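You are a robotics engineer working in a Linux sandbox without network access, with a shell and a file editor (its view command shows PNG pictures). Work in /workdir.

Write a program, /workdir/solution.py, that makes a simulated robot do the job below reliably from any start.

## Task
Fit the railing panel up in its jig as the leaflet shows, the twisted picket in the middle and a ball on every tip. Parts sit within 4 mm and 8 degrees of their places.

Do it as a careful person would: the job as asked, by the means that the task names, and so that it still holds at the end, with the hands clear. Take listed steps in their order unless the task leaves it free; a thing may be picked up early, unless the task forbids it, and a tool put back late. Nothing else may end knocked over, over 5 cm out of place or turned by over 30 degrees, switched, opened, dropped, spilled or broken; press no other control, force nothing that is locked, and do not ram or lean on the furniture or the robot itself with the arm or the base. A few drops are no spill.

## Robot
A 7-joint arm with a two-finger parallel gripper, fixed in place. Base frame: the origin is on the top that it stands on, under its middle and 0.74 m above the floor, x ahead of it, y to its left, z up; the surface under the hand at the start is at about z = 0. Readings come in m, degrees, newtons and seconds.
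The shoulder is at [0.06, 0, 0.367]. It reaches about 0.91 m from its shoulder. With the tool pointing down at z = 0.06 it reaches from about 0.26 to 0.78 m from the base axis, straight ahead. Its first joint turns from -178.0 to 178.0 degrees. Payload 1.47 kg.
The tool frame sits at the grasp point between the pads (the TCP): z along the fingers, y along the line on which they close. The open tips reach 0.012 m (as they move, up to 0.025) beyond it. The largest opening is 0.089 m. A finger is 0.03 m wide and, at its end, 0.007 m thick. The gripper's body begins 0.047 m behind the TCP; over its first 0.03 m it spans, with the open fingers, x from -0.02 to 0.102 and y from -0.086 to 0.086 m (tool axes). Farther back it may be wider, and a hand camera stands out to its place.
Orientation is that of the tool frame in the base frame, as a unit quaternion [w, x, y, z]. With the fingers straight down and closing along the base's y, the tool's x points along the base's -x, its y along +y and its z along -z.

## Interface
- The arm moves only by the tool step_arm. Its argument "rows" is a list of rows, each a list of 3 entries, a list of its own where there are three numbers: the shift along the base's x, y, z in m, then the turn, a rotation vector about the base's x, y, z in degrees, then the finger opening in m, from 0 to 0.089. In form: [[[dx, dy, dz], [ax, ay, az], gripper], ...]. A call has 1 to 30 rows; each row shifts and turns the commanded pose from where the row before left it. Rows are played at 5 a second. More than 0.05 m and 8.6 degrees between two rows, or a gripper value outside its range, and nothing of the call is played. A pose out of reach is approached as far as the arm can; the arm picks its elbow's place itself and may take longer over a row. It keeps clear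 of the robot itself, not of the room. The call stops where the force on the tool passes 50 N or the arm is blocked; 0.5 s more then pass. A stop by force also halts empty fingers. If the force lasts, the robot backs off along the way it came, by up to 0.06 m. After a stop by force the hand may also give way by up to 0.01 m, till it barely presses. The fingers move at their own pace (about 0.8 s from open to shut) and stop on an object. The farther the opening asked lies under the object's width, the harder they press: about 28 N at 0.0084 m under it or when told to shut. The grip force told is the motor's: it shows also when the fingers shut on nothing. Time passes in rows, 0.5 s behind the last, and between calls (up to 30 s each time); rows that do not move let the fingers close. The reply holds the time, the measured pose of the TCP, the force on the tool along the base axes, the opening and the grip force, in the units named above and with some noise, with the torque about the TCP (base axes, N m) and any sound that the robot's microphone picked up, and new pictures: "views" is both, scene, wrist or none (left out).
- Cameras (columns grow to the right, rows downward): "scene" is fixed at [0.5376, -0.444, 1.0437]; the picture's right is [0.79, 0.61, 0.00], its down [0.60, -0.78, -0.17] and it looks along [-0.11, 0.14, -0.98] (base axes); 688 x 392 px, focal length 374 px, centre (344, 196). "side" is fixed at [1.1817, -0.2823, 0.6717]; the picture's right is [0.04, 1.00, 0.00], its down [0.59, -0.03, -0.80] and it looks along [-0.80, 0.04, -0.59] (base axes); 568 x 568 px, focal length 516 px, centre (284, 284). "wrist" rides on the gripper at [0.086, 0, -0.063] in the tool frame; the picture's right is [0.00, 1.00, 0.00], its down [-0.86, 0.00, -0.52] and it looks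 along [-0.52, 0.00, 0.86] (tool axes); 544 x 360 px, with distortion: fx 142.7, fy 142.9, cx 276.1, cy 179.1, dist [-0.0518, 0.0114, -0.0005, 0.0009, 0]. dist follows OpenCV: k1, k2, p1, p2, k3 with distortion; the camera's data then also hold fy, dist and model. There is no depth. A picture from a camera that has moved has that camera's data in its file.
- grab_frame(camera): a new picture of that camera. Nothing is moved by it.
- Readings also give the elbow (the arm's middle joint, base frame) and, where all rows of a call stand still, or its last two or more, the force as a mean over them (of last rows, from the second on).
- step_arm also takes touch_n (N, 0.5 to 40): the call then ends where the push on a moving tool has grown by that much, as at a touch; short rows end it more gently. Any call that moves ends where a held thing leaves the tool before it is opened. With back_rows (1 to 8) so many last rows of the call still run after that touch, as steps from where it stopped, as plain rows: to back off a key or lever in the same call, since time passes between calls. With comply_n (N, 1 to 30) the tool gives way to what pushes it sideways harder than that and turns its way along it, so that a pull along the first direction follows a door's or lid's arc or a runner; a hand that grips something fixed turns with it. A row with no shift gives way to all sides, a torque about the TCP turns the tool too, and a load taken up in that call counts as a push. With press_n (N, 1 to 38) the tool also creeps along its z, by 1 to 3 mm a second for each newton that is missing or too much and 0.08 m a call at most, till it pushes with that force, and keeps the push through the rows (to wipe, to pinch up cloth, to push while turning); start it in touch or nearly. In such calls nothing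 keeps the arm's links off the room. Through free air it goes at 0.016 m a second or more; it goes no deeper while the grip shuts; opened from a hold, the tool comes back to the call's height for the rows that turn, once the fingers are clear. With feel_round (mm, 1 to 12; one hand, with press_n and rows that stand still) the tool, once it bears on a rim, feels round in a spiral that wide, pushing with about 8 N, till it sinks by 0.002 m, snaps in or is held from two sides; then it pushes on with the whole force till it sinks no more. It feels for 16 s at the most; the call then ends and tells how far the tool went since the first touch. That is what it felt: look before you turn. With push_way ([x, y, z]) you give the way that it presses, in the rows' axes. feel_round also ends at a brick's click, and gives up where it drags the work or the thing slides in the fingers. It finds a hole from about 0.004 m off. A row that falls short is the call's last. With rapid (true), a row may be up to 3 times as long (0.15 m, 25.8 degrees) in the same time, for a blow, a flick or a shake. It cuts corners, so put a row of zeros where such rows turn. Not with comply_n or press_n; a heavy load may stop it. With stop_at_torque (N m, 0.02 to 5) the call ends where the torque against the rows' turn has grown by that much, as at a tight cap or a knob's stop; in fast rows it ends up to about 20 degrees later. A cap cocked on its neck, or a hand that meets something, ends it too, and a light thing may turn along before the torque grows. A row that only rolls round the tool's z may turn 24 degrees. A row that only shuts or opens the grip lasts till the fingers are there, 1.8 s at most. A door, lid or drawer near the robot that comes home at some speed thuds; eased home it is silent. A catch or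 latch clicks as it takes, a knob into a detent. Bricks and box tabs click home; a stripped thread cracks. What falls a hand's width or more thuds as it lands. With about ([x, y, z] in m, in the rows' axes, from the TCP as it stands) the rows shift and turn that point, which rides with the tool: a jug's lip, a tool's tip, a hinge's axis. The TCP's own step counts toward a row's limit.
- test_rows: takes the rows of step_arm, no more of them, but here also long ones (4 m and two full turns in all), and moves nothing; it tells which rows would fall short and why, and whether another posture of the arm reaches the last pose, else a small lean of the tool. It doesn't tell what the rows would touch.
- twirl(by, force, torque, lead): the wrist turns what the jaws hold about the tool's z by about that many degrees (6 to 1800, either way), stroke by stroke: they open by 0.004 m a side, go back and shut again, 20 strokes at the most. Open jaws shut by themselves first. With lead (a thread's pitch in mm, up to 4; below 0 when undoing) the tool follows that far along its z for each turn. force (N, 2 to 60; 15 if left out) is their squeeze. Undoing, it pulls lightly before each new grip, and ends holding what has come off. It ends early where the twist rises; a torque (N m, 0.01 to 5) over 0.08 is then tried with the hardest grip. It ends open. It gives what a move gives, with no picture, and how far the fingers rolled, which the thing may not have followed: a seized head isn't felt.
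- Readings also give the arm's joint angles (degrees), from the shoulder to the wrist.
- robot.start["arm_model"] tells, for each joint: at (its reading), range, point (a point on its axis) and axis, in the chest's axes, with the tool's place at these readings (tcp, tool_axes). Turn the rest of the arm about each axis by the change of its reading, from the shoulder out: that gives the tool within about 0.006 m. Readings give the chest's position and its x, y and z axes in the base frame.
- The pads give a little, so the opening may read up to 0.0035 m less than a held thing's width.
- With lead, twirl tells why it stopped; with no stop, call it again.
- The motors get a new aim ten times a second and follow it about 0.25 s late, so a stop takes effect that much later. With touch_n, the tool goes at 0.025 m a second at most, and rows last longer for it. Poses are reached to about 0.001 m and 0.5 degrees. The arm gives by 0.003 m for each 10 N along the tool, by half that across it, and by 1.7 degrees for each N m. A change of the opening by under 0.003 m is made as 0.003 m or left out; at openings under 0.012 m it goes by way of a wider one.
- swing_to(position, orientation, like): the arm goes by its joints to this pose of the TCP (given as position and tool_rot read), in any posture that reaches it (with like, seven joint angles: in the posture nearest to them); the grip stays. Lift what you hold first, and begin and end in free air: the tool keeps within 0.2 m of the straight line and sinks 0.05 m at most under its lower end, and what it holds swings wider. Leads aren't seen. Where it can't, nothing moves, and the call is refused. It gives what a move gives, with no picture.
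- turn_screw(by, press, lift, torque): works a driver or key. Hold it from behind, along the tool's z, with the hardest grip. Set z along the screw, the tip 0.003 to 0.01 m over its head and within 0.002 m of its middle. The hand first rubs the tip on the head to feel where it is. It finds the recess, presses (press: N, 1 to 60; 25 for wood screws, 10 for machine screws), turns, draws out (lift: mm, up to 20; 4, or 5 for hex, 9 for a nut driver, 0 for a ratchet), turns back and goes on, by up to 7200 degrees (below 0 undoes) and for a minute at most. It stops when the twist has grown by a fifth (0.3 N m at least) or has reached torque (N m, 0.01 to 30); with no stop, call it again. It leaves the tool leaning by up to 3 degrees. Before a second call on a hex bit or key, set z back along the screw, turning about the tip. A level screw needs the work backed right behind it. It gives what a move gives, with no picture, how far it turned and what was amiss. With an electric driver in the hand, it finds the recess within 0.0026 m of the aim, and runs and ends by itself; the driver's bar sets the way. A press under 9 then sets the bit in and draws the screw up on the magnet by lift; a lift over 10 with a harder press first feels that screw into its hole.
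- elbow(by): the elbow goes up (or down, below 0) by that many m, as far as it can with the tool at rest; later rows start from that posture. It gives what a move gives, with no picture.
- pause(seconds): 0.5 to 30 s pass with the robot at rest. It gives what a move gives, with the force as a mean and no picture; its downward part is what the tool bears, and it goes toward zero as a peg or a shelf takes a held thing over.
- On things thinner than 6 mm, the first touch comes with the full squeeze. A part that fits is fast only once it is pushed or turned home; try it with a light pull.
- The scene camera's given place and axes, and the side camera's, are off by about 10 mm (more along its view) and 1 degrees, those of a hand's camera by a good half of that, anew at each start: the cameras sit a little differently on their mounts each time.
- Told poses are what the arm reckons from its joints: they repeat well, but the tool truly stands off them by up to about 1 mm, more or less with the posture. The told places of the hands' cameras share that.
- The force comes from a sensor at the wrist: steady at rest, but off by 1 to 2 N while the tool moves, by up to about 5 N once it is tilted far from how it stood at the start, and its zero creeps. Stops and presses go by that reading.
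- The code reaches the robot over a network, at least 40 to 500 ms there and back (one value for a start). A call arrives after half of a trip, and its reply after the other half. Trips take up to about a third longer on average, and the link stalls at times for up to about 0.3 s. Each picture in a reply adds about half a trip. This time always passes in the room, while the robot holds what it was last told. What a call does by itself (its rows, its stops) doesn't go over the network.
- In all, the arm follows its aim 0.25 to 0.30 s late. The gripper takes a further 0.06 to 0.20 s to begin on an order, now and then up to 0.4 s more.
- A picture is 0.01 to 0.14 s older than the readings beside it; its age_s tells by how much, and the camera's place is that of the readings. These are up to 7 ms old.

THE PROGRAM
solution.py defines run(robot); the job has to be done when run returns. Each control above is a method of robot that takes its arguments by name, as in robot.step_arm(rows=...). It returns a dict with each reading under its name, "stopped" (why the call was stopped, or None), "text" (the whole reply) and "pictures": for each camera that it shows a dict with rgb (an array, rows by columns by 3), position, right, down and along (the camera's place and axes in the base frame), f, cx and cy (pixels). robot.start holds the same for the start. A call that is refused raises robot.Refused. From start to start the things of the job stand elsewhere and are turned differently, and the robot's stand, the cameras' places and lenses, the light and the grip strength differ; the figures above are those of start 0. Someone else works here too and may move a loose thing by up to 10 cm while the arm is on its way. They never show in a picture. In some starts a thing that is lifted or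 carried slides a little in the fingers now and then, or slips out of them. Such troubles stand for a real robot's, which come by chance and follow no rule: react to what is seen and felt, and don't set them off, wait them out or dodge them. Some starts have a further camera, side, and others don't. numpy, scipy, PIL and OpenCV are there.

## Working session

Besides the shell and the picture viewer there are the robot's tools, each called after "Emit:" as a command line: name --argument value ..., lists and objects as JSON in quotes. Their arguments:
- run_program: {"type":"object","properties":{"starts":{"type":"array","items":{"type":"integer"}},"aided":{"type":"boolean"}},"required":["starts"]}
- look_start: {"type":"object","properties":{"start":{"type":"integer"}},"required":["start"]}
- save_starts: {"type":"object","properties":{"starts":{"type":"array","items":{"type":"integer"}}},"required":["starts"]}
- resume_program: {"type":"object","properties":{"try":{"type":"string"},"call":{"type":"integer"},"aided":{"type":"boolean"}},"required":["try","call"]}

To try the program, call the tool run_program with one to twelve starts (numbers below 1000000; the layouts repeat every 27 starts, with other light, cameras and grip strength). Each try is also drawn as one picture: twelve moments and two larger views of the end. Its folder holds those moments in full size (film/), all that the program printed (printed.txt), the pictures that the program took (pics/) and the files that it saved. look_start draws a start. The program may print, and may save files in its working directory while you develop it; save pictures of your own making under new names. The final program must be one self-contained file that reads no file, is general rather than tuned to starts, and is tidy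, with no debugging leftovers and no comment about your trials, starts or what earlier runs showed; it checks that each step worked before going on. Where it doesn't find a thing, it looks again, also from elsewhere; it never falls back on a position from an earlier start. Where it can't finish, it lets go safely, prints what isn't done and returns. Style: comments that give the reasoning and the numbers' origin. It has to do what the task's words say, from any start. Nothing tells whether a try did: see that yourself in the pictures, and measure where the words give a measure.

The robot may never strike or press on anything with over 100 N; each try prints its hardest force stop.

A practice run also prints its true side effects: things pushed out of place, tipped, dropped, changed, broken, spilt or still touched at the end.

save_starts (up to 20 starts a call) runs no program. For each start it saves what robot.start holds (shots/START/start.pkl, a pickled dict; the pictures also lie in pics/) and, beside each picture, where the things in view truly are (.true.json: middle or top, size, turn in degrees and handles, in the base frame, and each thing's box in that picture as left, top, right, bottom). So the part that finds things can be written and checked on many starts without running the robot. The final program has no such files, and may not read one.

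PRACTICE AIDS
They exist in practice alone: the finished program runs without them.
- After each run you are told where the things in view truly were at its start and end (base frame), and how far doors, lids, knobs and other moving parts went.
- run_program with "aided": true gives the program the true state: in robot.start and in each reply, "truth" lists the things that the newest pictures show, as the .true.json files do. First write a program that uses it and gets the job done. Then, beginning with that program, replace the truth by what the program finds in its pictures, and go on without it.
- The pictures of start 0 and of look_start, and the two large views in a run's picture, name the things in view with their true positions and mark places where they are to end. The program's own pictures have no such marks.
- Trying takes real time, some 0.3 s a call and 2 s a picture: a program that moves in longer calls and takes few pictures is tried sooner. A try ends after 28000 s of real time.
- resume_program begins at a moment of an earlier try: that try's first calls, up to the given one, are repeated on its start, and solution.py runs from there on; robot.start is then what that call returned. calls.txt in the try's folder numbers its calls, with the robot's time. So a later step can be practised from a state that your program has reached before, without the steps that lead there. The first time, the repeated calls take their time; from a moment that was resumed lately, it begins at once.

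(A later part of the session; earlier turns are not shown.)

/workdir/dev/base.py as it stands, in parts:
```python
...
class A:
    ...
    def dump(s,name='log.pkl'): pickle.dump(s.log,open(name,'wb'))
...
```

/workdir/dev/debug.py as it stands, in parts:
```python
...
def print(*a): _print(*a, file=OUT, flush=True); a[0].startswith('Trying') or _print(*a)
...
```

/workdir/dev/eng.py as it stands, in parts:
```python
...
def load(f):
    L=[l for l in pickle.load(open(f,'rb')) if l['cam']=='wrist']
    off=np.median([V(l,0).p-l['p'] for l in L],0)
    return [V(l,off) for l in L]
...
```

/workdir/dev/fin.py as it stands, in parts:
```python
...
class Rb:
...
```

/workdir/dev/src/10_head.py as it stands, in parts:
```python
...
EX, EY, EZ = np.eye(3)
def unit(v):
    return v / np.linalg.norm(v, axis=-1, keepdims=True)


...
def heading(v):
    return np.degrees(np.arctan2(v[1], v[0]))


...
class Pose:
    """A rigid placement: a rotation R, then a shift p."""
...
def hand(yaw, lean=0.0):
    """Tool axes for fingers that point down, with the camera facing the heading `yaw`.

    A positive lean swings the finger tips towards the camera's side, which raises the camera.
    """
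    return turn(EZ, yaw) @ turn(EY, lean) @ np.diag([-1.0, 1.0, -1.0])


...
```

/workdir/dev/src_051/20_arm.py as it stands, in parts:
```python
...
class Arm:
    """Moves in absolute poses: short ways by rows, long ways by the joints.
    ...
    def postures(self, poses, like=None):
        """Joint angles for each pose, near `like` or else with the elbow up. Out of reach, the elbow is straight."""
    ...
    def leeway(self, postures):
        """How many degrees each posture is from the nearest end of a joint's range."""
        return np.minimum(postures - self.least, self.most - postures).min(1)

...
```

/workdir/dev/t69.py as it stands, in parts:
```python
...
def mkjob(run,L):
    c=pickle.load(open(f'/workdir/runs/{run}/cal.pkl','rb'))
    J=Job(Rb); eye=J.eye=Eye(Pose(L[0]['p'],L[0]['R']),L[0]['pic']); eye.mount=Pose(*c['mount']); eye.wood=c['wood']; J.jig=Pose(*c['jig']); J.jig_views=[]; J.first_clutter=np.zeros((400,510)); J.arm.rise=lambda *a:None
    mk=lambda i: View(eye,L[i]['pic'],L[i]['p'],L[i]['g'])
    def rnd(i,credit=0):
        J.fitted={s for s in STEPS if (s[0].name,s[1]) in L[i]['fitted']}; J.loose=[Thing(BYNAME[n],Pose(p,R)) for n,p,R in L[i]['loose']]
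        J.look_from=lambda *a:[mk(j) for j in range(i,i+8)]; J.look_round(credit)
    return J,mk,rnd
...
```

```bash
cd /workdir; cat dev/src/35_find.py; cat dev/debug.py; cat dev/res.py; cat dev/t73.py
```

```text
# --------------------------------------------------------------------------------------------
# Finding the loose parts
# --------------------------------------------------------------------------------------------

CELL = 2 * MM
REACH = 0.9  # from the base: not even leaning fingers get farther
# Scores that a true part exceeds and a stain, a shadow or another part does not.
LEAST_SCORE = {TUBE: 0.5, FLAT: 0.5, POST: 0.5, PLAIN: 0.43, TWISTED: 0.43, SHOE: 0.75, LARGE: 0.72, SMALL: 0.75}


def smooth(image, inside):
    """The mean of a map over the cells whose offsets (u, v) in m satisfy `inside`."""
    line = np.arange(-90, 91) * CELL
    kernel = inside(*np.meshgrid(line, line)).astype(np.float32)
    rows, columns = (np.abs(k - 90).max() for k in np.nonzero(kernel))
    kernel = kernel[90 - rows:91 + rows, 90 - columns:91 + columns]
    return cv2.filter2D(image, -1, kernel / kernel.sum())


def ring(image, inner, outer):
    return smooth(image, lambda u, v: (np.hypot(u, v) >= inner) & (np.hypot(u, v) <= outer))


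def stripe(image, direction, along, across):
    """The mean over the cells within those ranges, either way, along and across a heading."""
    def inside(u, v):
        c, s = np.cos(np.radians(direction)), np.sin(np.radians(direction))
        x, y = np.abs(c * u + s * v), np.abs(c * v - s * u)
        return (along[0] <= x) & (x <= along[1]) & (across[0] <= y) & (y <= across[1])
    return smooth(image, inside)


def distance_to(mask):
    """For each cell, how far it is to the nearest cell of the mask, in m."""
    return np.minimum(cv2.distanceTransform((~mask).astype(np.uint8), cv2.DIST_L2, 5) * CELL, 1)


def peaks(score, least, apart, most):
    """Cells of the highest scores that lie that far apart, the best first."""
    score, found = score.copy(), []
    while len(found) < most and score.max() > least:
        row, column = np.unravel_index(np.argmax(score), score.shape)
        found.append((row, column))
        cv2.circle(score, (int(column), int(row)), int(apart / CELL), 0, -1)
    return found


def fill(views, thing):
    """How much more of a ball's colour lies 7 mm within its outline than 5 mm outside it."""
    # The collar of a standing ball mirrors the wood and is left out.
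    kind, found = Kind("ball", thing.kind.colour, 0, thing.kind.solids[:1 if thing.upright else 2]), []
    for view in views:
        _, uv, normals = silhouette(view, kind, view.camera.inv() @ thing.pose)
        if len(uv):
            mm = normals * MM * view.data["f"] / np.linalg.norm(view.camera.p - thing.middle)
            inner, outer = (sample(view.colours[kind.colour], (uv + k * mm)[None])[0] for k in (-7, 5))
            found.extend(inner - outer)
    # A true fit reaches 0.95 standing, but only 0.8 with the collar.
    return np.mean(found or [0]) / (0.95 if thing.upright else 0.8)


def refit(views, thing, others=(), reaches=(6, 4, 3, 2, 1.5, 1.5)):
    """A loose part fitted to views, moving only in the ways that its posture allows."""
    kind, on_end, pivot = thing.kind, thing.on_end, Pose(thing.middle, turn(EZ, heading(thing.axis)))
    if kind in FITTINGS:
        spread = [5, 5, 0.5, 0, 0, 0] if on_end else [5, 5, 0.5, 0, 5 * (kind is SHOE), 25]
        thing = refine(views, thing, spread, reaches, pivot, others)
        if kind is LARGE:  # Its rim mirrors the wood, which may leave little of an outline.
            thing.score = max(0.3 * thing.score + 0.7 * fill(views, thing), 0.9 * thing.score)
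        return thing
    if on_end:
        return refine(views, thing, [4, 4, 1, 0.3, 0.3, 0], reaches, None, others)
    # What lies level on the table stays so; only a thing that lies on something may sink or slope.
    free = thing.points[:, 2].min() > MM or abs(thing.axis[2]) > 0.01
    rolls = kind in RAILS and (free or np.abs(thing.pose.R[2]).max() < 0.9999)
    thing = refine(views, thing, [8, 4, 2 * free, 2 * rolls, 2 * free, 3], reaches, pivot, others)
    thing.score *= thing.points[:, 2].min() > -0.003
    return thing


def fit_small(views, kind, spot, others):
    """A shoe or ball near that spot, in whichever way it rests."""
    guesses = [resting(kind, spot, R) for R in rests(kind)]
    guesses += [resting(kind, spot + 0.007 * way, np.eye(3)) for way in (EX, -EX, EY, -EY)]
    # A fallen posture has more freedom to fit, so it has to win by a margin.
    return max((refit(views, guess, others, (4, 3, 2, 1.5, 1.5)) for guess in guesses),
               key=lambda thing: thing.score + 0.06 * thing.upright)


def draped(thing, floor):
    """A long part that lies level on the table, lifted to rest as low as it can on floor(points), a height."""
    line = thing.line(61)
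    along, heights = (line - thing.middle) @ thing.axis, floor(line)
    lift, slope = min((np.max(heights - slope * along), slope) for slope in np.linspace(-0.5, 0.5, 41))
    return laid_along(thing.kind, thing.middle + lift * EZ, unit(thing.axis + slope * EZ))


def fit_long(views, kind, middle, axis, floor, others):
    """A rail or a fallen bar: on the table under that line, along the line, across something or, a rail, rolled."""
    foot, level = middle * [1, 1, 0], unit(axis * [1, 1, 0])
    guesses = [laid_along(kind, foot, level), laid_along(kind, middle, axis)]
    # Where it crosses a known thing its stripe is broken, which may have drawn the line's middle aside.
    across = [draped(laid_along(kind, foot + shift * level, level), floor) for shift in (0, -0.025, 0.025, -0.05, 0.05)]
    guesses += [guess for guess in across if guess.middle[2] > guesses[0].middle[2] + MM]
    if kind in RAILS:
        guesses += [Thing(kind, laid_along(kind, foot, level, roll).pose.moved(min(floor(foot), JIG_TOP) * EZ))
                    for roll in (-37, 37, 90)]
    found = [refit(views, guess, others) for guess in guesses]
    # The plain posture has the least freedom to fit, so the others have to win by a margin.
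    return max(found, key=lambda thing: thing.score + 0.08 * (thing is found[0]))


def fit_closely(view, thing, others):
    """A thing that is roughly known, fitted to one close view."""
    if thing.kind in RAILS:  # One edge may be up on something, which does not show from afar.
        found = [refit([view], laid_along(thing.kind, thing.middle, thing.axis, roll), others)
                 for roll in (0, -18, 18, -37, 37, 90)]
        return max(found, key=lambda rail: rail.score + holes_match([view], rail) + 0.1 * (rail is found[0]))
    # A wide search may catch a neighbour's stronger edge, so it has to fit clearly better.
    near, wide = refit([view], thing, others, (2, 1.5, 1.5)), refit([view], thing, others)
    return wide if wide.score > near.score + 0.2 else near


def other_posture(view, thing, others):
    """The best fit of a shoe or ball that rests in another way than it seemed to."""
    foot, guesses = Pose(thing.middle).at(thing.points[:, 2].min()).p, []
    for guess in (resting(thing.kind, foot, R) for R in rests(thing.kind) if R[:, 2] @ thing.axis < 0.5):
        # On the same sight line lies either its sphere or, as the collar looks much the same, its bulk.
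        for seen, own in ((thing.middle, guess.middle), (thing.bulk, guess.bulk)):
            ray = seen - view.camera.p
            guesses.append(Thing(thing.kind, guess.pose.moved(seen - own + ray * (own[2] - seen[2]) / ray[2])))
    return max((refit([view], guess, others) for guess in guesses), key=lambda found: found.score)


def holes_match(views, rail):
    """A rail that was pushed along its length still fits its outline, but not its holes."""
    holes = Kind("holes", rail.kind.colour, 0, rail.kind.solids[1:])
    return refine(views, Thing(holes, rail.pose), [1, 1, 0, 0, 0, 0], (2, 1.5)).score


def is_in_place(view, thing, others):
    """Whether a view shows a part of the panel where it belongs."""
    if thing.kind is SHOE:  # Its outline is lost against the tube, but its flange is only 0.5 to 0.7 as bright.
        flange, tube = (sample(view.contrast[..., 0], view.project(thing.pose(
            [list(product((-x, x), (-0.004, 0, 0.004), [z]))]))).mean() for x, z in ((0.0115, 0.01), (0.023, 0)))
        return flange < 0.82 * tube
    lean = 0.7 * (thing.kind in BARS)  # A bar leans a little until the rail is on.
    seen = refine([view], thing, [1.5, 1.5, 1, lean, lean, 0], (3, 2, 1.5), others=others)
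    # An empty place scores up to 0.25, or 0.4 with a rail or bar askew over it; one in place scores 0.5 or more.
    return (seen.score > (0.38 if thing.kind in FITTINGS else 0.45)
            and np.linalg.norm(seen.middle - thing.middle) < 0.0035)


def perched(views, thing, others):
    """A part that may not have gone down: a bar on the tube beside its hole, or another on the tips; or None."""
    if thing.kind is TUBE:  # It is found like any loose rail.
        return None
    if thing.kind in BARS:
        poses = [thing.pose @ Pose([x, 0, TUBE_TOP - JIG_TOP]) for x in (-0.015, -0.008, 0.008, 0.015)]
        spread = [2, 3, 0.5, 0.3, 0.3, 0]
    else:
        poses, spread = [thing.pose.at(TIP + height) for height in (-0.007, -0.002, 0.003)], [2, 2, 2, 3, 3, 0]
    if thing.kind in FITTINGS:  # Caught on the taper, it leans by up to 20 degrees.
        poses += [poses[0] @ Pose(R=turn(turn(EZ, angle) @ EX, 16)) for angle in range(0, 360, 45)]
    if thing.kind in BALLS:
        poses.append(thing.pose)
    seen = max((refine(views, Thing(thing.kind, pose), spread, others=others) for pose in poses),
               key=lambda found: found.score)
    return seen if seen.score > 0.45 else None


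def twistedness(views, bar):
    """The twisted picket is lighter than the plain ones, and its ridges make it flicker every 18 mm along."""
    z, found = np.linspace(-0.05, 0.05, 50), []
    for view in views:
        across = np.outer([-0.003, 0, 0.003], unit(np.cross(EZ, view.camera.p - bar.middle)))
        strip = sample(view.contrast[..., 0], view.project(bar.middle + z[:, None, None] * EZ + across))
        found.append(strip.mean() * np.abs(np.hanning(50) * np.exp(2j * np.pi * z / 0.018) @ strip).mean())
    return np.mean(found)


def select(found, wanted, known):
    """The best set of found things within reach, at most wanted[kind] of each and no two in one place.

    One place may fit two kinds, as the tube does a raised flat rail: so each thing has the first pick in turn.
    """
    found = [thing for thing in sorted(found, key=lambda thing: -thing.score)
             if thing.score > LEAST_SCORE[thing.kind] and np.hypot(*thing.middle[:2]) < REACH
             and not any(other.meets(thing.middle) for other in known)]

    def clash(a, b):  # One right over the other is the same thing, seen at two heights.
        return a.meets(b.middle) or b.meets(a.middle) or np.linalg.norm((a.middle - b.middle)[:2]) < 0.01

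    def led_by(first):
        chosen = []
        for thing in (first, *found):
            if (sum(alike(other.kind) is alike(thing.kind) for other in chosen) < wanted[alike(thing.kind)]
                    and not any(clash(other, thing) for other in chosen)):
                chosen.append(thing)
        return chosen

    # By the squares, two doubtful things do not outweigh one that is sure.
    return max(map(led_by, found), key=lambda chosen: sum(thing.score ** 2 for thing in chosen), default=[])


class Survey:
    """The table as several views agree on it, on a grid in the jig's frame.

    A place at the right height looks the same from everywhere; at a wrong height the views differ.
    """

    CORNER, FAR_CORNER = np.array([-0.44, -0.34]), np.array([0.58, 0.46])  # all that is in reach

    def __init__(self, views, jig):
        self.views, self.jig = views, jig
        along, self.across = np.meshgrid(*(np.arange(*ends, CELL) for ends in zip(self.CORNER, self.FAR_CORNER)))
        self.grid = jig(np.dstack([along, self.across, 0 * along]))
        wood, seen = self.layers("wood", 0)
        self.bare = (wood * seen).max(0)

    def cells(self, points):
        """The column and row of the cell under each point."""
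        cells = np.round((self.jig.inv()(points)[..., :2] - self.CORNER) / CELL).astype(np.int32)
        return np.clip(cells, 0, np.array(self.bare.shape[::-1], np.int32) - 1)

    def under(self, maps, points):
        """The values of a map, or of a stack of maps, under the points."""
        columns, rows = np.moveaxis(self.cells(points), -1, 0)
        return maps[..., rows, columns]

    def heights(self, things):
        """A map of how high those things rise."""
        heights = np.zeros_like(self.bare)
        parts = [thing.pose(points) for thing in things for points in SURFACES[thing.kind.name]]
        for points in sorted(parts, key=lambda points: points[:, 2].max()):
            cv2.fillConvexPoly(heights, cv2.convexHull(self.cells(points)), points[:, 2].max())
        return heights

    def unexplained(self, things):
        """Cells that are neither bare wood nor one of the things, whose shadows and outlines reach 12 mm."""
        other = (self.bare < 0.5) & (distance_to(self.heights(things) > 0) > 0.012)
        other[:, :3] = other[:, -3:] = True  # Nothing is to be laid beyond the ends of the grid.
        return other

    def easel(self, things):
        """A map of the leaflet's easel to the jig's left. It rises by 2 in 1 to 0.27 m, and its sides are sheer."""
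        # Parts of the print look like wood, so it is known by being mostly something else.
        wide = distance_to(ring(self.unexplained(things).astype(np.float32), 0, 0.04) > 0.8) < 0.03
        depth = np.cumsum(wide & (self.across > 0.08), 0) * CELL
        return cv2.dilate(np.minimum(2 * depth + 0.02, 0.27) * wide * (depth > 0), np.ones((1, 41)))

    def clutter(self, things):
        """A map of how high all else may rise: what is not bare wood, the higher the wider it is."""
        # To the jig's right the table ends, and nothing stands there.
        heights = np.minimum(1.5 * distance_to(~self.unexplained(things)), np.where(self.across < -0.2, 0.02, 0.27))
        return np.maximum(heights * (heights > 0.005), self.easel(things))

    def racks(self, things):
        """A map of the brown racks' blocks, 12 mm high at least. Even beside a part, no shadow has their colour."""
        brown = (self.agreed("brown", 0.01, things) > 0.6).astype(np.uint8)
        return 0.012 * cv2.morphologyEx(brown, cv2.MORPH_OPEN, np.ones((7, 7)))  # The strip between them is low.

    def layers(self, colour, z, others=()):
        """For each view, that colour at that height over each cell, and whether the view shows it."""
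        places = [view.project(self.grid + z * EZ).astype(np.float32) for view in self.views]
        others = [other for other in others if other.kind is not JIG]
        return (np.array([sample(view.colours[colour], uv) for view, uv in zip(self.views, places)]),
                np.array([sample(view.clear_of(others), uv) for view, uv in zip(self.views, places)]))

    def agreed(self, colour, z, others):
< truncated lines 273-327 >
...         - 0.5 * stripe(colour, angle, (0, length), (half + 0.008, half + 0.014))
                         - 0.3 * stripe(colour, angle, (length + 0.004, length + 0.02), (0, half)))
                direction[score > best] = angle + heading(self.jig.R[:, 0])
                best = np.maximum(best, score)
            for cell in peaks(best * likely, 0.35, 0.02, 40):
                offsets = [turn(EZ, -along) @ (self.grid[cell] - middle) for middle, along in lines[most - 3:]]
                if len(lines) < most and all(abs(u) > length or abs(v) > 0.022 for u, v, _ in offsets):
                    lines.append((self.grid[cell], direction[cell]))
        floor = partial(self.under, self.heights([other for other in others if other.middle[2] < 0.06]))
        found, known, others = [], self.heights(others), [other for other in others if other.kind is not JIG]
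        for middle, along in lines:
            axis = turn(EZ, along) @ EX
            section = self.under(layers, middle + np.linspace(-0.9, 0.9, 40)[:, None] * length * axis)
            slopes = [np.linspace(*ends, 40).round().astype(int) for ends in product(range(len(levels)), repeat=2)]
            z = levels[max(slopes, key=lambda slope: section[slope, range(40)].sum())]
            middle, axis = middle + z.mean() * EZ, unit(1.8 * length * axis + (z[-1] - z[0]) * EZ)
            views = self.nearest_views(middle)
            if len(views) > 1:
                found += [fit_long(views, kind, middle, axis, floor, others) for kind in kinds]
        for thing in found:
            line = thing.line(15)
            # It cannot lie within something else. The jig's lettering and rim pass for a bar with up to 0.55.
            thing.score *= np.mean(line[:, 2] > self.under(np.maximum(known, easel), line) + MM)
            thing.score -= 0.15 * (thing.kind in BARS) * np.mean(np.abs(floor(line) - JIG_TOP) < 0.003)
        return found

    def standing_bars(self, middle, others):
        """Bars that stand round `middle`: spots that four views show, with iron over them at every height."""
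        iron, seen, shared = 0, 0, 0
        for z in np.arange(0.05, 0.18, 0.02):
            values, shown = self.layers("iron", z)
            iron, seen, shared = iron + values * shown, seen + shown, shared + (shown.sum(0) > 3.5)
        each = (iron + 0.7) / (seen + 1)
        score = (each.min(0) + each.mean(0)) / 2
        score = (ring(score, 0, 0.004) - ring(score, 0.016, 0.024)) * (self.heights(others) == 0)
        score *= (shared > 1.5) & (np.linalg.norm(self.grid - middle, axis=2) < 0.2)
        poses = [Pose(self.grid[cell], self.jig.R).at(middle[2] + 0.09) for cell in peaks(score, 0.17, 0.025, 8)]
        # The two sorts of picket have much the same outline; they are told apart afterwards.
        return [refit(self.views, Thing(kind, pose), [Thing(POST, other) for other in poses if other is not pose])
                for pose in poses for kind in (POST, PLAIN)]


# ---- development only ----
import pickle, sys, time
np.set_printoptions(suppress=True, linewidth=170, precision=1)
JOINTS = open('joints.txt', 'w'); LEAF = []; LOG = []; CALLS = [0]; OUT = open('dbg.txt', 'w'); DROP = globals().get('DROP', 0); RESUME = globals().get('RESUME')
_KINDS = {'tube': TUBE, 'flat': FLAT, 'post': POST, 'plain': PLAIN, 'twisted': TWISTED, 'shoe': SHOE, 'large': LARGE, 'small': SMALL}
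_print = print
def print(*a): _print(*a, file=OUT, flush=True); a[0].startswith('Trying') or _print(*a)
def _things(r):
    t = r.get('truth'); return (t['things'] if isinstance(t, dict) else t) or []
def _true(r, kind, p):
    ts = [t for t in _things(r) if any(k in t['name'] and alike(K) is alike(kind) for k, K in _KINDS.items())]
    return min(ts, key=lambda t: np.linalg.norm(np.array(t['centre']) - p)) if ts else None
def _centre(t):
    return t.pose([0, 0, {SHOE: .0115, LARGE: .026, SMALL: .0205}.get(t.kind, 0)])
def _err(r, t):
    tr = _true(r, t.kind, _centre(t))
    return '' if not tr else 'err%s tilt %s' % ((_centre(t) - tr['centre']) * 1000, tr['tilt'])
def _p(*a): _print('[c%d v%d]' % (CALLS[0], len(LOG) - 1), *a, file=OUT, flush=True)
def _d(t): return '%s%s%s %.2f' % (t.kind.name[:5], str(np.round(t.middle * 1000).astype(int)).replace('  ', ' '), '' if t.upright else '(z%.2f h%.0f)' % (t.pose.R[2, 2], heading(t.axis)), t.score)
def _pose(p): return '%s y%.0f l%.0f' % (np.round(p.p * 1000).astype(int), (heading(p.R[:, 1]) - 90) % 360, np.degrees(np.arcsin(p.R[2, 0]))) if p else None
def _pack(t): return t and (t.kind.name, t.pose.p, t.pose.R)
class _Robot:
    def __init__(s, r): s.r = r; s.start = r.start; s.Refused = r.Refused
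    def __getattr__(s, n):
        def f(**k):
            CALLS[0] += 1; r = getattr(s.r, n)(**k)
            if n == 'test_rows':
                return r
            _print(CALLS[0], n, '%.1f' % r['time'], np.round(np.array(r['position']) * 1000).astype(int), np.round(r['joint angles']).astype(int), np.round(np.array(r['joint angles']) - k['like']).astype(int) if 'like' in k else '', 'g%.1f' % (r['grip_width'] * 1000), 'F', np.array(r['wrist_force']), file=JOINTS, flush=True)
            for t in _things(r):
                if 'leaflet' in t['name'] and np.hypot(*t['centre'][:2]) < .9:
                    c = np.array(t['centre']) * 1000
                    if not LEAF or np.abs(c - LEAF[-1]).max() > 0.9: LEAF.append(c); _p('LEAFLET', c, t['yaw'])
            for l in r['text'].split('\n'):
                if (':' not in l or 'heard' in l or 'sound' in l) and l.strip(): _p('TEXT', n, l[:200])
            if r['stopped'] and 'touch_n' not in k and 'stop_at_torque' not in k: _p('STOP', n, r['stopped'][:100])
            return r
        return f
_iip = is_in_place
def is_in_place(view, thing, others):
    lean = 0.7 * (thing.kind in BARS); seen = refine([view], thing, [1.5, 1.5, 1, lean, lean, 0], (3, 2, 1.5), others=others); ok = _iip(view, thing, others)
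    _p('   inplace' if ok else '   NOT IN PLACE', '%.2f' % seen.score, thing.kind.name, (seen.middle - thing.middle) * 1000); return ok
_Job = Job
class Job(_Job):
    def __init__(s, robot):
        if RESUME:
            robot.start.update({k: v for k, v in RESUME['start'].items() if k not in robot.start})
            robot.start['pictures'] = robot.step_arm(rows=[[[0, 0, 0], [0, 0, 0], min(robot.start['grip_width'], .089)]], views='wrist')['pictures']
        super().__init__(_Robot(robot)); global JOB; JOB = s
        s.rng = np.random.default_rng(int(robot.start['pictures']['wrist']['rgb'].sum()) + int(DROP * 1000)); s.dropped = set()
    def view(s):
        r = s.arm.reply; f = sys._getframe(1)
        while f.f_code.co_name in ('look', '<listcomp>', 'look_from'): f = f.f_back
        LOG.append(dict(tag=f.f_code.co_name, pic=r['pictures']['wrist'], p=s.arm.pose.p, R=s.arm.pose.R, g=s.arm.width, truth=_things(r), q=r['joint angles'], elbow=r['elbow'], call=CALLS[0],
                        held=_pack(s.held), fitted=[(k.name, h) for k, h in s.fitted], loose=[_pack(t) for t in s.loose]))
        s.last = r
        return super().view()
    def find_jig(s):
        if RESUME:
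            R = RESUME; s.jig = Pose(*R['jig']); s.eye.mount = Pose(*R['mount']); s.eye.wood = np.array(R['wood'], np.float32); s.first_clutter = np.zeros((400, 510))
            s.fitted = {st for st in STEPS if [st[0].name, st[1]] in R['fitted']}; s.arm.first_pose = Pose(*R['first'])
            s.arm.go(s.arm.aim.moved(-0.05 * s.arm.aim.R[:, 2]), step=0.015); return
        super().find_jig(); _p('jig', s.jig.p * 1000, '%.2f' % heading(s.jig.R[:, 0]), 'mount', (s.eye.mount.p - s.eye.told.p) * 1000)
    def look_round(s, *a):
        t0 = time.process_time(); old = list(s.loose); super().look_round(*a)
        _p('ROUND %.0fs' % (time.process_time() - t0), 'kept %d of %d;' % (sum(t in s.loose for t in old), len(old)), 'missing %d;' % (len(s.open_steps) - len(s.loose)), '; '.join(_d(t) for t in s.loose if t not in old))
        seen = {}
        for l in LOG[-8:]: seen.update({(t['name'], tuple(t['centre'])): t for t in l['truth']})
        for t in seen.values():
            if any(k in t['name'] for k in _KINDS) and min([np.linalg.norm(_centre(x) - t['centre']) for x in s.loose + s.panel(s.fitted)]) > .006: _p('   UNSEEN', t['name'], t['centre'], t['yaw'], t['tilt'])
    def choose_grip(s, t):
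        c, p = super().choose_grip(t); _p('FETCH t=%.0f' % s.arm.reply['time'], _d(t), 'cost %.0f' % c, _pose(p)); return c, p
    def approach(s, t, p):
        if sys._getframe(1).f_code.co_name == 'rake': _p('RAKE', _pose(p))
        return super().approach(t, p)
    def track(s, view, thing, pose, whole=True):
        seen = fit_closely(view, thing, [other for other in s.loose if other.distance(thing.middle) < 0.1]); LOG[-1]['thing'] = _pack(thing)
        _p('   track %.2f' % seen.score, 'holes %.2f roll %.0f' % (holes_match([view], seen), np.degrees(np.arcsin(.9999 * seen.pose.R[2, 1]))) if thing.kind in RAILS else '', 'd', (seen.middle - thing.middle) * 1000, _err(s.last, seen))
        return super().track(view, thing, pose, whole)
    def identify(s, t, k):
        _p('   width %.1f' % (s.arm.width * 1000)); return super().identify(t, k)
    def look(s, *g):
        s.lv = super().look(*g); return s.lv
    def measure(s):
        h0 = Thing(s.held.kind, s.held.pose); g0 = h0.pose; ok = super().measure(); view = s.lv; g = s.held.pose; sup = refine_held(view, h0, (1.5, 0.5, 3 if h0.kind in FITTINGS else 1 if h0.kind in RAILS else 0.5, 0.3, 3, 0.5)).score
        _p('   held %.2f' % sup, 'd', (g.p - g0.p) * 1000, rotvec(g.R @ g0.R.T), _err(s.last, Thing(s.held.kind, view.tool @ g))); return ok
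    def cruise(s, goal):
        if s.held and sys._getframe(1).f_code.co_name.startswith('fit') and s.held.kind not in s.dropped and s.rng.random() < DROP * (2 if s.held.kind in BARS else 1):
            s.dropped.add(s.held.kind); a, b, q = s.room().route(goal, s.held); s.arm.travel(a); q = s.arm.angles + min(1, 1.6 * s.rng.random()) * (q - s.arm.angles)
            s.arm.swing(Pose(*[x[0] for x in s.arm.chain(q[None])[2:]]), q); s.arm.jaws(s.arm.width + .012); _p('DROP', s.held.kind.name, _pose(s.arm.pose)); raise Mishap('test drop')
        super().cruise(goal)
    def confirm(s, step):
        if globals().get('RESEAT') and step[0] in RAILS and ('re', step[0]) not in s.dropped:
            s.dropped.add(('re', step[0])); raise Mishap('test reseat')
        super().confirm(step)
    def feels_home(s, rail):
        f = s.arm.feel
        def feel(*a, **k):
            r = f(*a, **k); _p('   PROUD %.1f' % ((s.arm.pose.p[2] - rail.points[:, 2].max() - tip_reach(0)) * 1000), r); return r
        s.arm.feel = feel
        try: return super().feels_home(rail)
        finally: s.arm.feel = f
    def insert(s, goal, yaw, step, slack):
        k = s.held.kind; n = s.__dict__.setdefault('perches', Counter())
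        if n[k] < 1 and s.rng.random() < globals().get('PERCH', 0):
            n[k] += 1; off = np.array([*s.rng.normal(0, [.004, .003]), .028]); off[0] += .012 * (k in BARS) * s.rng.choice([-1, 0, 1]); off[2] += s.rng.uniform(0, .02)
            s.arm.settle(s.holding(goal, yaw).moved(s.jig.R @ off)); s.arm.jaws(s.arm.width + .012); _p('PERCH', k.name, off * 1000); raise Mishap('test perch')
        return super().insert(goal, yaw, step, slack)
    def fit_round(s, goal, a):
        k = s.held.kind; n = s.__dict__.setdefault('perches', Counter())
        if n[k] < 2 and s.rng.random() < globals().get('PERCH', 0):
            n[k] += 1; tip = Pose(goal).at(TIP).p; s.cruise(s.holding(tip + 0.065 * EZ, 30)); s.measure(); off = np.array([*s.rng.normal(0, .001, 2), s.rng.uniform(.002, .02)])
            s.arm.settle(s.holding(tip + off, s.rng.uniform(30, 100))); s.arm.jaws(s.arm.width + .012); _p('PERCH', k.name, off * 1000); raise Mishap('test perch')
        return super().fit_round(goal, a)
    def inspect(s, step, fallen=False):
        r = super().inspect(step, fallen)
        if fallen: _p('INSPECT', step[0].name, step[1], 'in' if step in s.fitted else 'out', r and _d(r), [(t['centre'], t['tilt']) for t in [_true(s.last, step[0], s.in_panel(*step).middle)] if t])
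        return r
    def set_down(s, avoid=None):
        t0 = time.process_time(); super().set_down(avoid); _p('LAID %.0fs' % (time.process_time() - t0), _d(s.laid))
    def check_hold(s):
        who = sys._getframe(1)
        if who.f_code.co_name in ('insert', 'fit_round', 'set_down', 'fit_bar'):
            l = who.f_locals; ref = l.get('home') or l.get('on_tip') or l.get('on_tube') or l.get('pose')
            _p('   %s' % who.f_code.co_name, l.get('peck', ''), 'dz %.1f' % ((s.arm.pose.p[2] - ref.p[2]) * 1000), _pose(s.arm.pose))
        super().check_hold()
_run = run
def run(robot):
    try: _run(robot)
    finally:
        _p('END t=%.0f cpu=%.0f' % (JOB.arm.reply['time'], time.process_time()))
        pickle.dump(LOG, open('log.pkl', 'wb')); a = JOB.arm
        if JOB.jig: pickle.dump(dict(jig=(JOB.jig.p, JOB.jig.R), mount=(JOB.eye.mount.p, JOB.eye.mount.R), wood=JOB.eye.wood, first=(a.first_pose.p, a.first_pose.R),
                                     start={k: robot.start[k] for k in ('arm_model', 'chest position')}), open('cal.pkl', 'wb'))
# res.py RUN CALL [extra python] : build solution.py to go on from that call
import sys,pickle,os,numpy as np
run,call=sys.argv[1],int(sys.argv[2]); L=pickle.load(open(f'/workdir/runs/{run}/log.pkl','rb')); c=pickle.load(open(f'/workdir/runs/{run}/cal.pkl','rb'))
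l=[x for x in L if x['call']>=call and x['tag']!='inspect'][0]
def plain(x):
    if isinstance(x,dict): return {k:plain(v) for k,v in x.items()}
    if isinstance(x,(list,tuple)): return [plain(v) for v in x]
    return x.tolist() if hasattr(x,'tolist') else x
c['fitted']=l['fitted']; print(c['fitted'])
open('/tmp/res_opt.py','w').write('RESUME = %r\n%s\n'%(plain(c),'\n'.join(sys.argv[3:])))
os.system('/workdir/dev/mk.sh /tmp/res_opt.py dev/debug.py')
from t69 import *
L=pickle.load(open('/tmp/l242.pkl','rb')); J,mk,rnd=mkjob('053_start242',L)
c=pickle.load(open('/workdir/runs/053_start242/cal.pkl','rb'))
class R2: start=dict(Rb.start,**c['start'])
J.arm=Arm(R2); J.arm.first_pose=Pose(*c['first']); J.arm.rise=lambda *a:None
rnd(90); t=[t for t in J.loose if t.kind is POST][0]; print(d(t)); room=J.room(without=t)
opts=[]
for side,lean,shift,roll in product((0,180),(-45,-35,-20,0,20,35,45,55),(0,.03,.05,.068),(0,)):
    p=top_grip(t,hand(side+heading(t.axis),lean)).moved(shift*t.axis); opts.append((0,p))
rk=sorted([(J.rank(t,[o],room)[0][0],ps(o[1])) for o in opts])
for r in rk[:8]: print('%.0f'%r[0],r[1])
for w in room.ways_to_rake(t): r=J.rank(t,rakes(t,w),room,w)[0]; print('rake',w,r[0],ps(r[1]))
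S=J.survey; im=np.dstack([np.clip(np.maximum(J.clutter,S.heights(J.loose))/.1,0,1)*255]*3).astype(np.uint8); 
for p in t.line(20): cv2.circle(im,tuple(map(int,S.cells(p))),1,(255,0,0),-1)
save('/tmp/a.png',cv2.resize(im[::-1],None,fx=2,fy=2))
```

```bash
cd /workdir/dev; cat t69.py; cat sm.sh; ls ../runs | tail -12; grep -n "ROUND\|UNSEEN\|FETCH\|Trying\|Stopped\|PERCH" ../runs/053_start239/dbg.txt | cut -c1-260 | head -30; sed -n 270,330p src/35_find.py
```

```text
# replay rounds of 051 and list the long candidates with the wood round them
from fin import *
import lib
def mkjob(run,L):
    c=pickle.load(open(f'/workdir/runs/{run}/cal.pkl','rb'))
    J=Job(Rb); eye=J.eye=Eye(Pose(L[0]['p'],L[0]['R']),L[0]['pic']); eye.mount=Pose(*c['mount']); eye.wood=c['wood']; J.jig=Pose(*c['jig']); J.jig_views=[]; J.first_clutter=np.zeros((400,510)); J.arm.rise=lambda *a:None
    mk=lambda i: View(eye,L[i]['pic'],L[i]['p'],L[i]['g'])
    def rnd(i,credit=0):
        J.fitted={s for s in STEPS if (s[0].name,s[1]) in L[i]['fitted']}; J.loose=[Thing(BYNAME[n],Pose(p,R)) for n,p,R in L[i]['loose']]
        J.look_from=lambda *a:[mk(j) for j in range(i,i+8)]; J.look_round(credit)
    return J,mk,rnd
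if __name__=='__main__':
    L=pickle.load(open('/tmp/l051.pkl','rb')); J,mk,rnd=mkjob('051_start226',L)
    _lp=Survey.long_parts
    def lp(s,*a):
        r=_lp(s,*a)
        for t in r:
            if t.score>.3: print('     cand',d(t))
        return r
    Survey.long_parts=lp
    for i in (0,81,100,110):
        rnd(i); print(i,'; '.join(d(t) for t in J.loose if t.kind not in FITTINGS))
        if i==81:
            t=J.loose[-1]; c,p=J.choose_grip(t); print(d(t),c,ps(p))
    S=J.survey; e=S.easel(J.panel(J.fitted)+J.loose); im=np.dstack([S.bare,S.bare,S.bare])*200; im[...,0]+=55*(e>0); im[...,2]*=1-.5*(e>0); save('/tmp/a.png',cv2.resize(im[::-1].astype(np.uint8),None,fx=2,fy=2))
#!/bin/bash
for r in /workdir/runs/$1*; do echo "== $r"; grep -E "DROP|PERCH|INSPECT|Trying|ROUND|UNSEEN|RAKE|LEAFLET|leant|PROUD|force|END" $r/dbg.txt | grep -v "test drop\|test perch" | tail -n +3 | cut -c1-170 | sed 's/the commanded pose is now the measured one//' | head -${2:-45}; done
049_start230
050_start226
051_start226
052_start234
052_start235
052_start236
052_start237
052_start238
053_start239
053_start240
053_start241
053_start242
2:[c33 v13] ROUND 31s kept 0 of 0; missing 0; twist[ 170 -224  95] 0.74; plain[ 170 -274  95] 0.88; end p[ 170 -325  98] 0.88; end p[ 170 -375  99] 0.83; plain[ 170 -174  95] 0.67; flat [ 518 -424  17] 0.84; tube [ 467 -341  10] 0.75; shoe[ 772 -364  11] 1.00;
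3:[c33 v13] FETCH t=63 tube [ 467 -341  10] 0.75 cost 4 [ 467 -341   25] y182 l0
11:[c52 v18] FETCH t=131 large[ 782 -294  34] 0.89 cost 22 [ 784 -295   36] y159 l22
14:Trying again: the large ball is not where it was
15:[c78 v28] ROUND 10s kept 12 of 12; missing 1; 
16:[c78 v28]    UNSEEN large ball finial [0.848, -0.327, 0.026] -13.0 0
17:[c78 v28] FETCH t=179 shoe[ 772 -364  11] 1.08 cost 28 [ 768 -362   29] y155 l28
25:[c96 v31] FETCH t=221 small[ 837 -215  12](z0.00 h-28) 0.98 cost 29 [ 833 -213   30] y152 l28
33:[c112 v34] FETCH t=254 small[ 590 -144  12](z0.00 h60) 1.00 cost 15 [ 595 -137   27] y60 l55
41:[c131 v37] FETCH t=289 end p[ 170 -325  98] 0.94 cost 73 [ 170 -324  164] y0 l0
48:[c149 v41] PERCH end post [ 1.9  1.7 43.7]
49:Trying again: test perch
52:[c172 v50] ROUND 10s kept 11 of 11; missing 1; 
53:[c172 v50]    UNSEEN large ball finial [0.848, -0.327, 0.026] -13.0 0
54:[c172 v50] FETCH t=369 end p[ 170 -375  99] 0.94 cost 0 [ 170 -375  165] y0 l0
63:[c199 v55] FETCH t=429 plain[ 170 -174  95] 0.80 cost 45 [ 170 -174  161] y0 l35
72:[c220 v60] FETCH t=472 twist[ 170 -224  95] 0.76 cost 37 [ 170 -224  169] y0 l22
79:[c243 v64] PERCH twisted picket [16.3 -1.  32.6]
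80:Trying again: test perch
85:[c273 v75] ROUND 27s kept 8 of 8; missing 2; 
86:[c273 v75]    UNSEEN twisted picket [0.444, -0.265, 0.118] 0.0 0
87:[c273 v75]    UNSEEN large ball finial [0.848, -0.327, 0.026] -13.0 0
88:[c273 v75] FETCH t=567 twist[ 445 -265 118] 0.65 cost 0 [ 444 -265  192] y0 l0
97:[c294 v80] FETCH t=634 plain[ 170 -274  95] 0.97 cost 8 [ 170 -274  161] y0 l8
104:[c316 v84] PERCH plain picket [ 5.6  5.4 33.6]
105:Trying again: test perch
110:[c345 v95] ROUND 28s kept 7 of 7; missing 2; 
111:[c345 v95]    UNSEEN plain picket [0.5, -0.258, 0.118] 0.0 0
112:[c345 v95]    UNSEEN large ball finial [0.848, -0.327, 0.026] -13.0 0
113:[c345 v95] FETCH t=723 plain[ 500 -257 118] 0.75 cost 0 [ 500 -257  184] y0 l0
                np.array([sample(view.clear_of(others), uv) for view, uv in zip(self.views, places)]))

    def agreed(self, colour, z, others):
        values, seen = self.layers(colour, z, others)
        return (values * seen).sum(0) / np.maximum(seen.sum(0), 1.5)

    def nearest_views(self, point):
        showing = [view for view in self.views if view.shows(point)]
        return sorted(showing, key=lambda view: np.linalg.norm(view.camera.p - point))[:4]

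    def still_there(self, thing, things):
        """A thing that was found before, with a score that is 0 if it has gone."""
        others = [other for other in things if other is not thing and other.kind is not JIG]
        seen = refit(self.nearest_views(thing.middle), thing, others, (2, 1.5, 1.5))
        # Having been there counts for it.
        thing.score = (seen.score + 0.08) * (np.linalg.norm(seen.middle - thing.middle) < 0.004)
        return thing

    def fittings(self, kind, others):
        """Shoes or balls: spots of their colour and size that hide the wood and have it round them."""
        radius = kind.width / 2
        layers = [self.agreed(kind.colour, z, others) for z in (max(kind.solids[0].middle[2], 0.018), radius)]
        spot = np.maximum(*(ring(layer, 0, 0.7 * radius) - 1.5 * ring(layer, radius + 0.008, radius + 0.016)
                            for layer in layers))
        known = self.heights(others)
        around = ring(np.maximum(self.bare, known > 0), radius + 0.006, radius + 0.014)
        score = spot * (1 - 0.5 * ring(self.bare, 0, 0.006)) * ramp(around, 0.1, 0.7) * (known < 0.01)
        # The jig is searched apart, or its white lettering would crowd out a silver ball on the table.
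        cells = peaks(score * (known == 0), 0.25, 0.028, 5) + peaks(score * (known > 0), 0.25, 0.028, 3)
        spots = [self.grid[cell] + known[cell] * EZ for cell in cells]
        others = [other for other in others if other.kind is not JIG]
        return [fit_small(self.nearest_views(spot), kind, spot, others) for spot in spots
                if len(self.nearest_views(spot)) > 1]

    def on_rail(self, kind, rail, others):
        """Balls that have come to rest on top of the flat rail in the panel."""
        others = [other for other in others if other.kind in FITTINGS]
        layer = self.agreed(kind.colour, FLAT_TOP + kind.solids[0].middle[2], others)
        score = ring(layer, 0, 0.35 * kind.width) * (self.heights([rail]) > 0)
        spots = [self.grid[cell] + FLAT_TOP * EZ for cell in peaks(score, 0.4, 0.028, 2)]
        return [fit_small(self.nearest_views(spot), kind, spot, others) for spot in spots]

    def long_parts(self, kinds, others):
        """Rails or fallen bars: stripes of their colour, unlike what lies beside and beyond them.

        It is sought on the table; at all heights, as one end may rest on something; and narrow, as if on edge.
        """
        length, width = max(kinds[0].solids[0].half), min(kind.width for kind in kinds)
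        levels = np.arange(0.01, 0.06, 0.008)
        layers = np.array([self.agreed(kinds[-1].colour, z, others) for z in levels])
        # The leaflet's print, its ledge and the table's far edges make stripes, too.
        lines, easel = [], self.easel(others)
        likely = (easel == 0) & (np.linalg.norm(self.grid, axis=2) < REACH)
        for colour, half in ((layers[0], width / 2), (layers.max(0) ** 2, width / 2), (layers[2], 0.005)):
            best, direction, most = np.zeros_like(colour), np.zeros_like(colour), len(lines) + 3
            for angle in range(0, 180, 3):
                score = (stripe(colour, angle, (0, length), (0, 0.8 * half))
                         - 0.5 * stripe(colour, angle, (0, length), (half + 0.008, half + 0.014))
                         - 0.3 * stripe(colour, angle, (length + 0.004, length + 0.02), (0, half)))
                direction[score > best] = angle + heading(self.jig.R[:, 0])
                best = np.maximum(best, score)
```

```bash
cd /workdir/dev; export OMP_NUM_THREADS=1; cat fin.py | head -30; cat > t74.py <<'E'
from t69 import *
import glob,json
rs=[]
for s in range(27):
    best=0
    for f in glob.glob(f'/workdir/shots/{s}/pics/*.true.json'):
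        t=json.load(open(f)); t=t['things'] if isinstance(t,dict) else t
        for x in t:
            if 'finial' in x['name'] or 'shoe' in x['name']: best=max(best,np.hypot(*x['centre'][:2]))
    rs.append(round(best,3))
print(rs)
L=pickle.load(open('/workdir/runs/053_start239/log.pkl','rb'))[:32]; pickle.dump(L,open('/tmp/l239.pkl','wb'))
J,mk,rnd=mkjob('053_start239',L)
c=pickle.load(open('/workdir/runs/053_start239/cal.pkl','rb'))
class R2: start=dict(Rb.start,**c['start'])
J.arm=Arm(R2); J.arm.first_pose=Pose(*c['first']); J.arm.rise=lambda *a:None
A=J.arm
u=unit(np.array([.848,-.327,0]))
for lean in (22,28,35,42,50,58,66):
    row=[]
    for off in (0,15,30,45):
        rr=np.arange(.75,1.1,.005); P=[Pose(r*u+.035*EZ,hand(heading(u)+off,lean)) for r in rr]
        lw=A.leeway(A.postures(P)); ok=rr[lw>0]; ok7=rr[lw>6]
        row.append('%.3f/%.3f'%(ok.max() if len(ok) else 0, ok7.max() if len(ok7) else 0))
    print('lean',lean,row)
for lean in (-20,-28,-35,-42,-50):
    row=[]
    for off in (180,150):
        rr=np.arange(.75,1.1,.005); P=[Pose(r*u+.035*EZ,hand(heading(u)+off,lean)) for r in rr]
        lw=A.leeway(A.postures(P)); ok=rr[lw>0]; ok7=rr[lw>6]
        row.append('%.3f/%.3f'%(ok.max() if len(ok) else 0, ok7.max() if len(ok7) else 0))
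    print('lean',lean,row)
E
python3 t74.py
```

```text
# load a final-build run from its saved pictures
from lib import *
import json
class Rb:
    start=pickle.load(open('/workdir/shots/0/start.pkl','rb'))
ps=lambda p:'%s y%.0f l%.0f'%(np.round(p.p*1000).astype(int),(heading(p.R[:,1])-90)%360,np.degrees(np.arcsin(p.R[2,0]))) if p else None
def d(t): return '%s%s%s %.2f' % (t.kind.name[:5], np.round(t.middle * 1000).astype(int), '' if t.upright else '(z%.2f h%.0f)' % (t.pose.R[2, 2],heading(t.axis)), t.score)
def loadfin(run):
    fs=sorted(glob.glob(f'/workdir/runs/{run}/pics/*_wrist.json'),key=lambda f:int(f.split('/')[-1].split('_')[0])); num=[int(f.split('/')[-1].split('_')[0]) for f in fs]
    J=Job(Rb); eye=J.eye
    def mk(i,g=.089):
        p=json.load(open(fs[i])); p['rgb']=cv2.imread(fs[i][:-5]+'.png')[...,::-1].copy(); return View(eye,p,(told_pose(p)@eye.told.inv()).p,g)
    k=int(num[0]==0); v=mk(k); J.jig=blue_plates(v)[0][1]; vs=[mk(i) for i in range(k+1,k+6)]; eye.wood=wood_colour(vs[0],J.jig); J.jig,s=calibrate(vs,J.jig); J.jig_views=vs
    J.arm.rise=lambda *a:None
    def rnd(i,credit=0):
        J.look_from=lambda *a:[mk(j) for j in range(i,i+8)]; J.look_round(credit)
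    return J,mk,num,rnd,k+6
[np.float64(0.81), np.float64(0.825), np.float64(0.827), np.float64(0.806), np.float64(0.809), np.float64(0.839), np.float64(0.841), np.float64(0.817), np.float64(0.792), np.float64(0.831), np.float64(0.843), np.float64(0.859), np.float64(0.806), np.float64(0.823), np.float64(0.844), np.float64(0.83), np.float64(0.863), np.float64(0.814), np.float64(0.821), np.float64(0.83), np.float64(0.85), np.float64(0.868), np.float64(0.84), np.float64(0.855), np.float64(0.798), np.float64(0.821), np.float64(0.782)]
lean 22 ['0.000/0.000', '0.000/0.000', '0.000/0.000', '0.000/0.000']
lean 28 ['0.000/0.000', '0.000/0.000', '0.000/0.000', '0.000/0.000']
lean 35 ['0.000/0.000', '0.000/0.000', '0.000/0.000', '0.000/0.000']
lean 42 ['0.000/0.000', '0.000/0.000', '0.000/0.000', '0.000/0.000']
lean 50 ['0.000/0.000', '0.000/0.000', '0.000/0.000', '0.000/0.000']
lean 58 ['0.000/0.000', '0.000/0.000', '0.000/0.000', '0.000/0.000']
lean 66 ['0.000/0.000', '0.000/0.000', '0.000/0.000', '0.000/0.000']
lean -20 ['0.000/0.000', '0.000/0.000']
lean -28 ['0.000/0.000', '0.000/0.000']
lean -35 ['0.000/0.000', '0.000/0.000']
lean -42 ['0.000/0.000', '0.000/0.000']
lean -50 ['0.000/0.000', '0.000/0.000']
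```

```bash
cd /workdir/dev; export OMP_NUM_THREADS=1; cat > t74.py <<'E'
from t69 import *
L=pickle.load(open('/tmp/l239.pkl','rb'))
J,mk,rnd=mkjob('053_start239',L)
c=pickle.load(open('/workdir/runs/053_start239/cal.pkl','rb'))
class R2: start=dict(Rb.start,**c['start'])
J.arm=Arm(R2); J.arm.first_pose=Pose(*c['first']); J.arm.rise=lambda *a:None
A=J.arm
u=unit(np.array([.848,-.327,0]))
for lean in (22,28,35,42,50,58,66):
    row=[]
    for off in (180,195,210):
        rr=np.arange(.75,1.1,.005); P=[Pose(r*u+.035*EZ,hand(heading(u)+off,lean)) for r in rr]
        lw=A.leeway(A.postures(P)); ok=rr[lw>0]; ok7=rr[lw>6]
        row.append('%.3f/%.3f'%(ok.max() if len(ok) else 0, ok7.max() if len(ok7) else 0))
    print('lean',lean,row)
E
python3 t74.py; grep -h "not where it was" -B3 -A3 ../runs/0[2-5]*/dbg.txt | grep "ROUND" | cut -c1-200 | tail -30
```

```text
lean 22 ['0.850/0.845', '0.845/0.840', '0.835/0.830']
lean 28 ['0.865/0.860', '0.860/0.855', '0.850/0.845']
lean 35 ['0.880/0.875', '0.875/0.870', '0.860/0.855']
lean 42 ['0.890/0.885', '0.885/0.880', '0.870/0.865']
lean 50 ['0.895/0.890', '0.885/0.880', '0.875/0.870']
lean 58 ['0.890/0.885', '0.885/0.885', '0.880/0.870']
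lean 66 ['0.880/0.875', '0.890/0.890', '0.880/0.875']
[c412 v96] ROUND 9s kept 4 of 4; missing 0; large[561 -78 19](z0.17 h25) 0.88
[c256 v65] ROUND 4s kept 6 of 6; missing 0; shoe[ 718 -344  14] 1.00
[c285 v70] ROUND 10s kept 4 of 4; missing 0; large[ 500 -349  18](z0.17 h-3) 0.89
[c342 v81] ROUND 3s kept 2 of 2; missing 0; small[624 -89 30] 0.96
[c284 v70] ROUND 6s kept 5 of 5; missing 0; flat [ 494 -493  4] 0.92
[c316 v80] ROUND 7s kept 5 of 5; missing 0; flat [ 342 -473  9](z0.79 h176) 0.61
[c347 v90] ROUND 8s kept 5 of 5; missing 0; flat [ 282 -469  10](z0.80 h175) 0.68
[c370 v99] ROUND 7s kept 5 of 5; missing 1; 
[c389 v107] ROUND 8s kept 5 of 5; missing 0; flat [ 282 -469  10](z0.81 h176) 0.63
[c226 v59] ROUND 3s kept 7 of 7; missing 0; shoe[ 581 -385  10] 1.00
[c82 v29] ROUND 2s kept 12 of 12; missing 0; shoe[ 723 -271  12] 1.00
[c357 v86] ROUND 2s kept 1 of 1; missing 0; small[ 782 -222  31] 1.00
[c111 v39] ROUND 13s kept 11 of 12; missing 0; large[ 647 -156  18](z0.17 h-95) 1.05; small[ 627 -117  29] 0.97
[c59 v24] ROUND 17s kept 12 of 13; missing 0; tube [ 386 -377  10] 0.80; flat [ 346 -471  11](z0.77 h176) 0.63
[c264 v65] ROUND 2s kept 6 of 6; missing 0; shoe[ 642 -413  13] 1.00
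[c239 v62] ROUND 2s kept 7 of 7; missing 0; shoe[ 469 -373  13] 1.00
[c321 v77] ROUND 10s kept 4 of 4; missing 0; large[ 503 -331  31] 0.82
[c73 v23] ROUND 20s kept 11 of 13; missing 0; plain[ 169 -173  96] 0.61; flat [ 471 -422  16] 0.92; tube [ 430 -263  19] 0.65
[c100 v33] ROUND 18s kept 12 of 13; missing 0; flat [ 471 -422  17] 0.78; tube [ 429 -264  20] 0.59
[c127 v43] ROUND 17s kept 12 of 13; missing 0; flat [ 471 -422  17] 0.81; tube [ 430 -264  19] 0.55
[c153 v53] ROUND 18s kept 12 of 13; missing 0; flat [ 471 -422  17] 0.93; tube [ 430 -263  19] 0.56
[c181 v64] ROUND 18s kept 12 of 13; missing 1; flat [ 471 -422  18] 0.80
[c208 v74] ROUND 16s kept 12 of 13; missing 1; flat [ 471 -422  17] 0.81
[c301 v110] ROUND 19s kept 12 of 13; missing 1; flat [ 471 -422  17] 0.92
[c328 v120] ROUND 19s kept 12 of 13; missing 1; flat [ 471 -422  17] 0.79
[c355 v130] ROUND 17s kept 12 of 13; missing 1; flat [ 471 -422  17] 0.80
[c856 v322] ROUND 16s kept 12 of 13; missing 1; flat [ 470 -428  17] 0.91
[c883 v332] ROUND 15s kept 12 of 13; missing 1; flat [ 470 -428  17] 0.78
[c78 v28] ROUND 10s kept 12 of 12; missing 1; 
[c183 v57] ROUND 12s kept 12 of 12; missing 0; end p[345 79 10](z0.00 h-163) 0.82
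```

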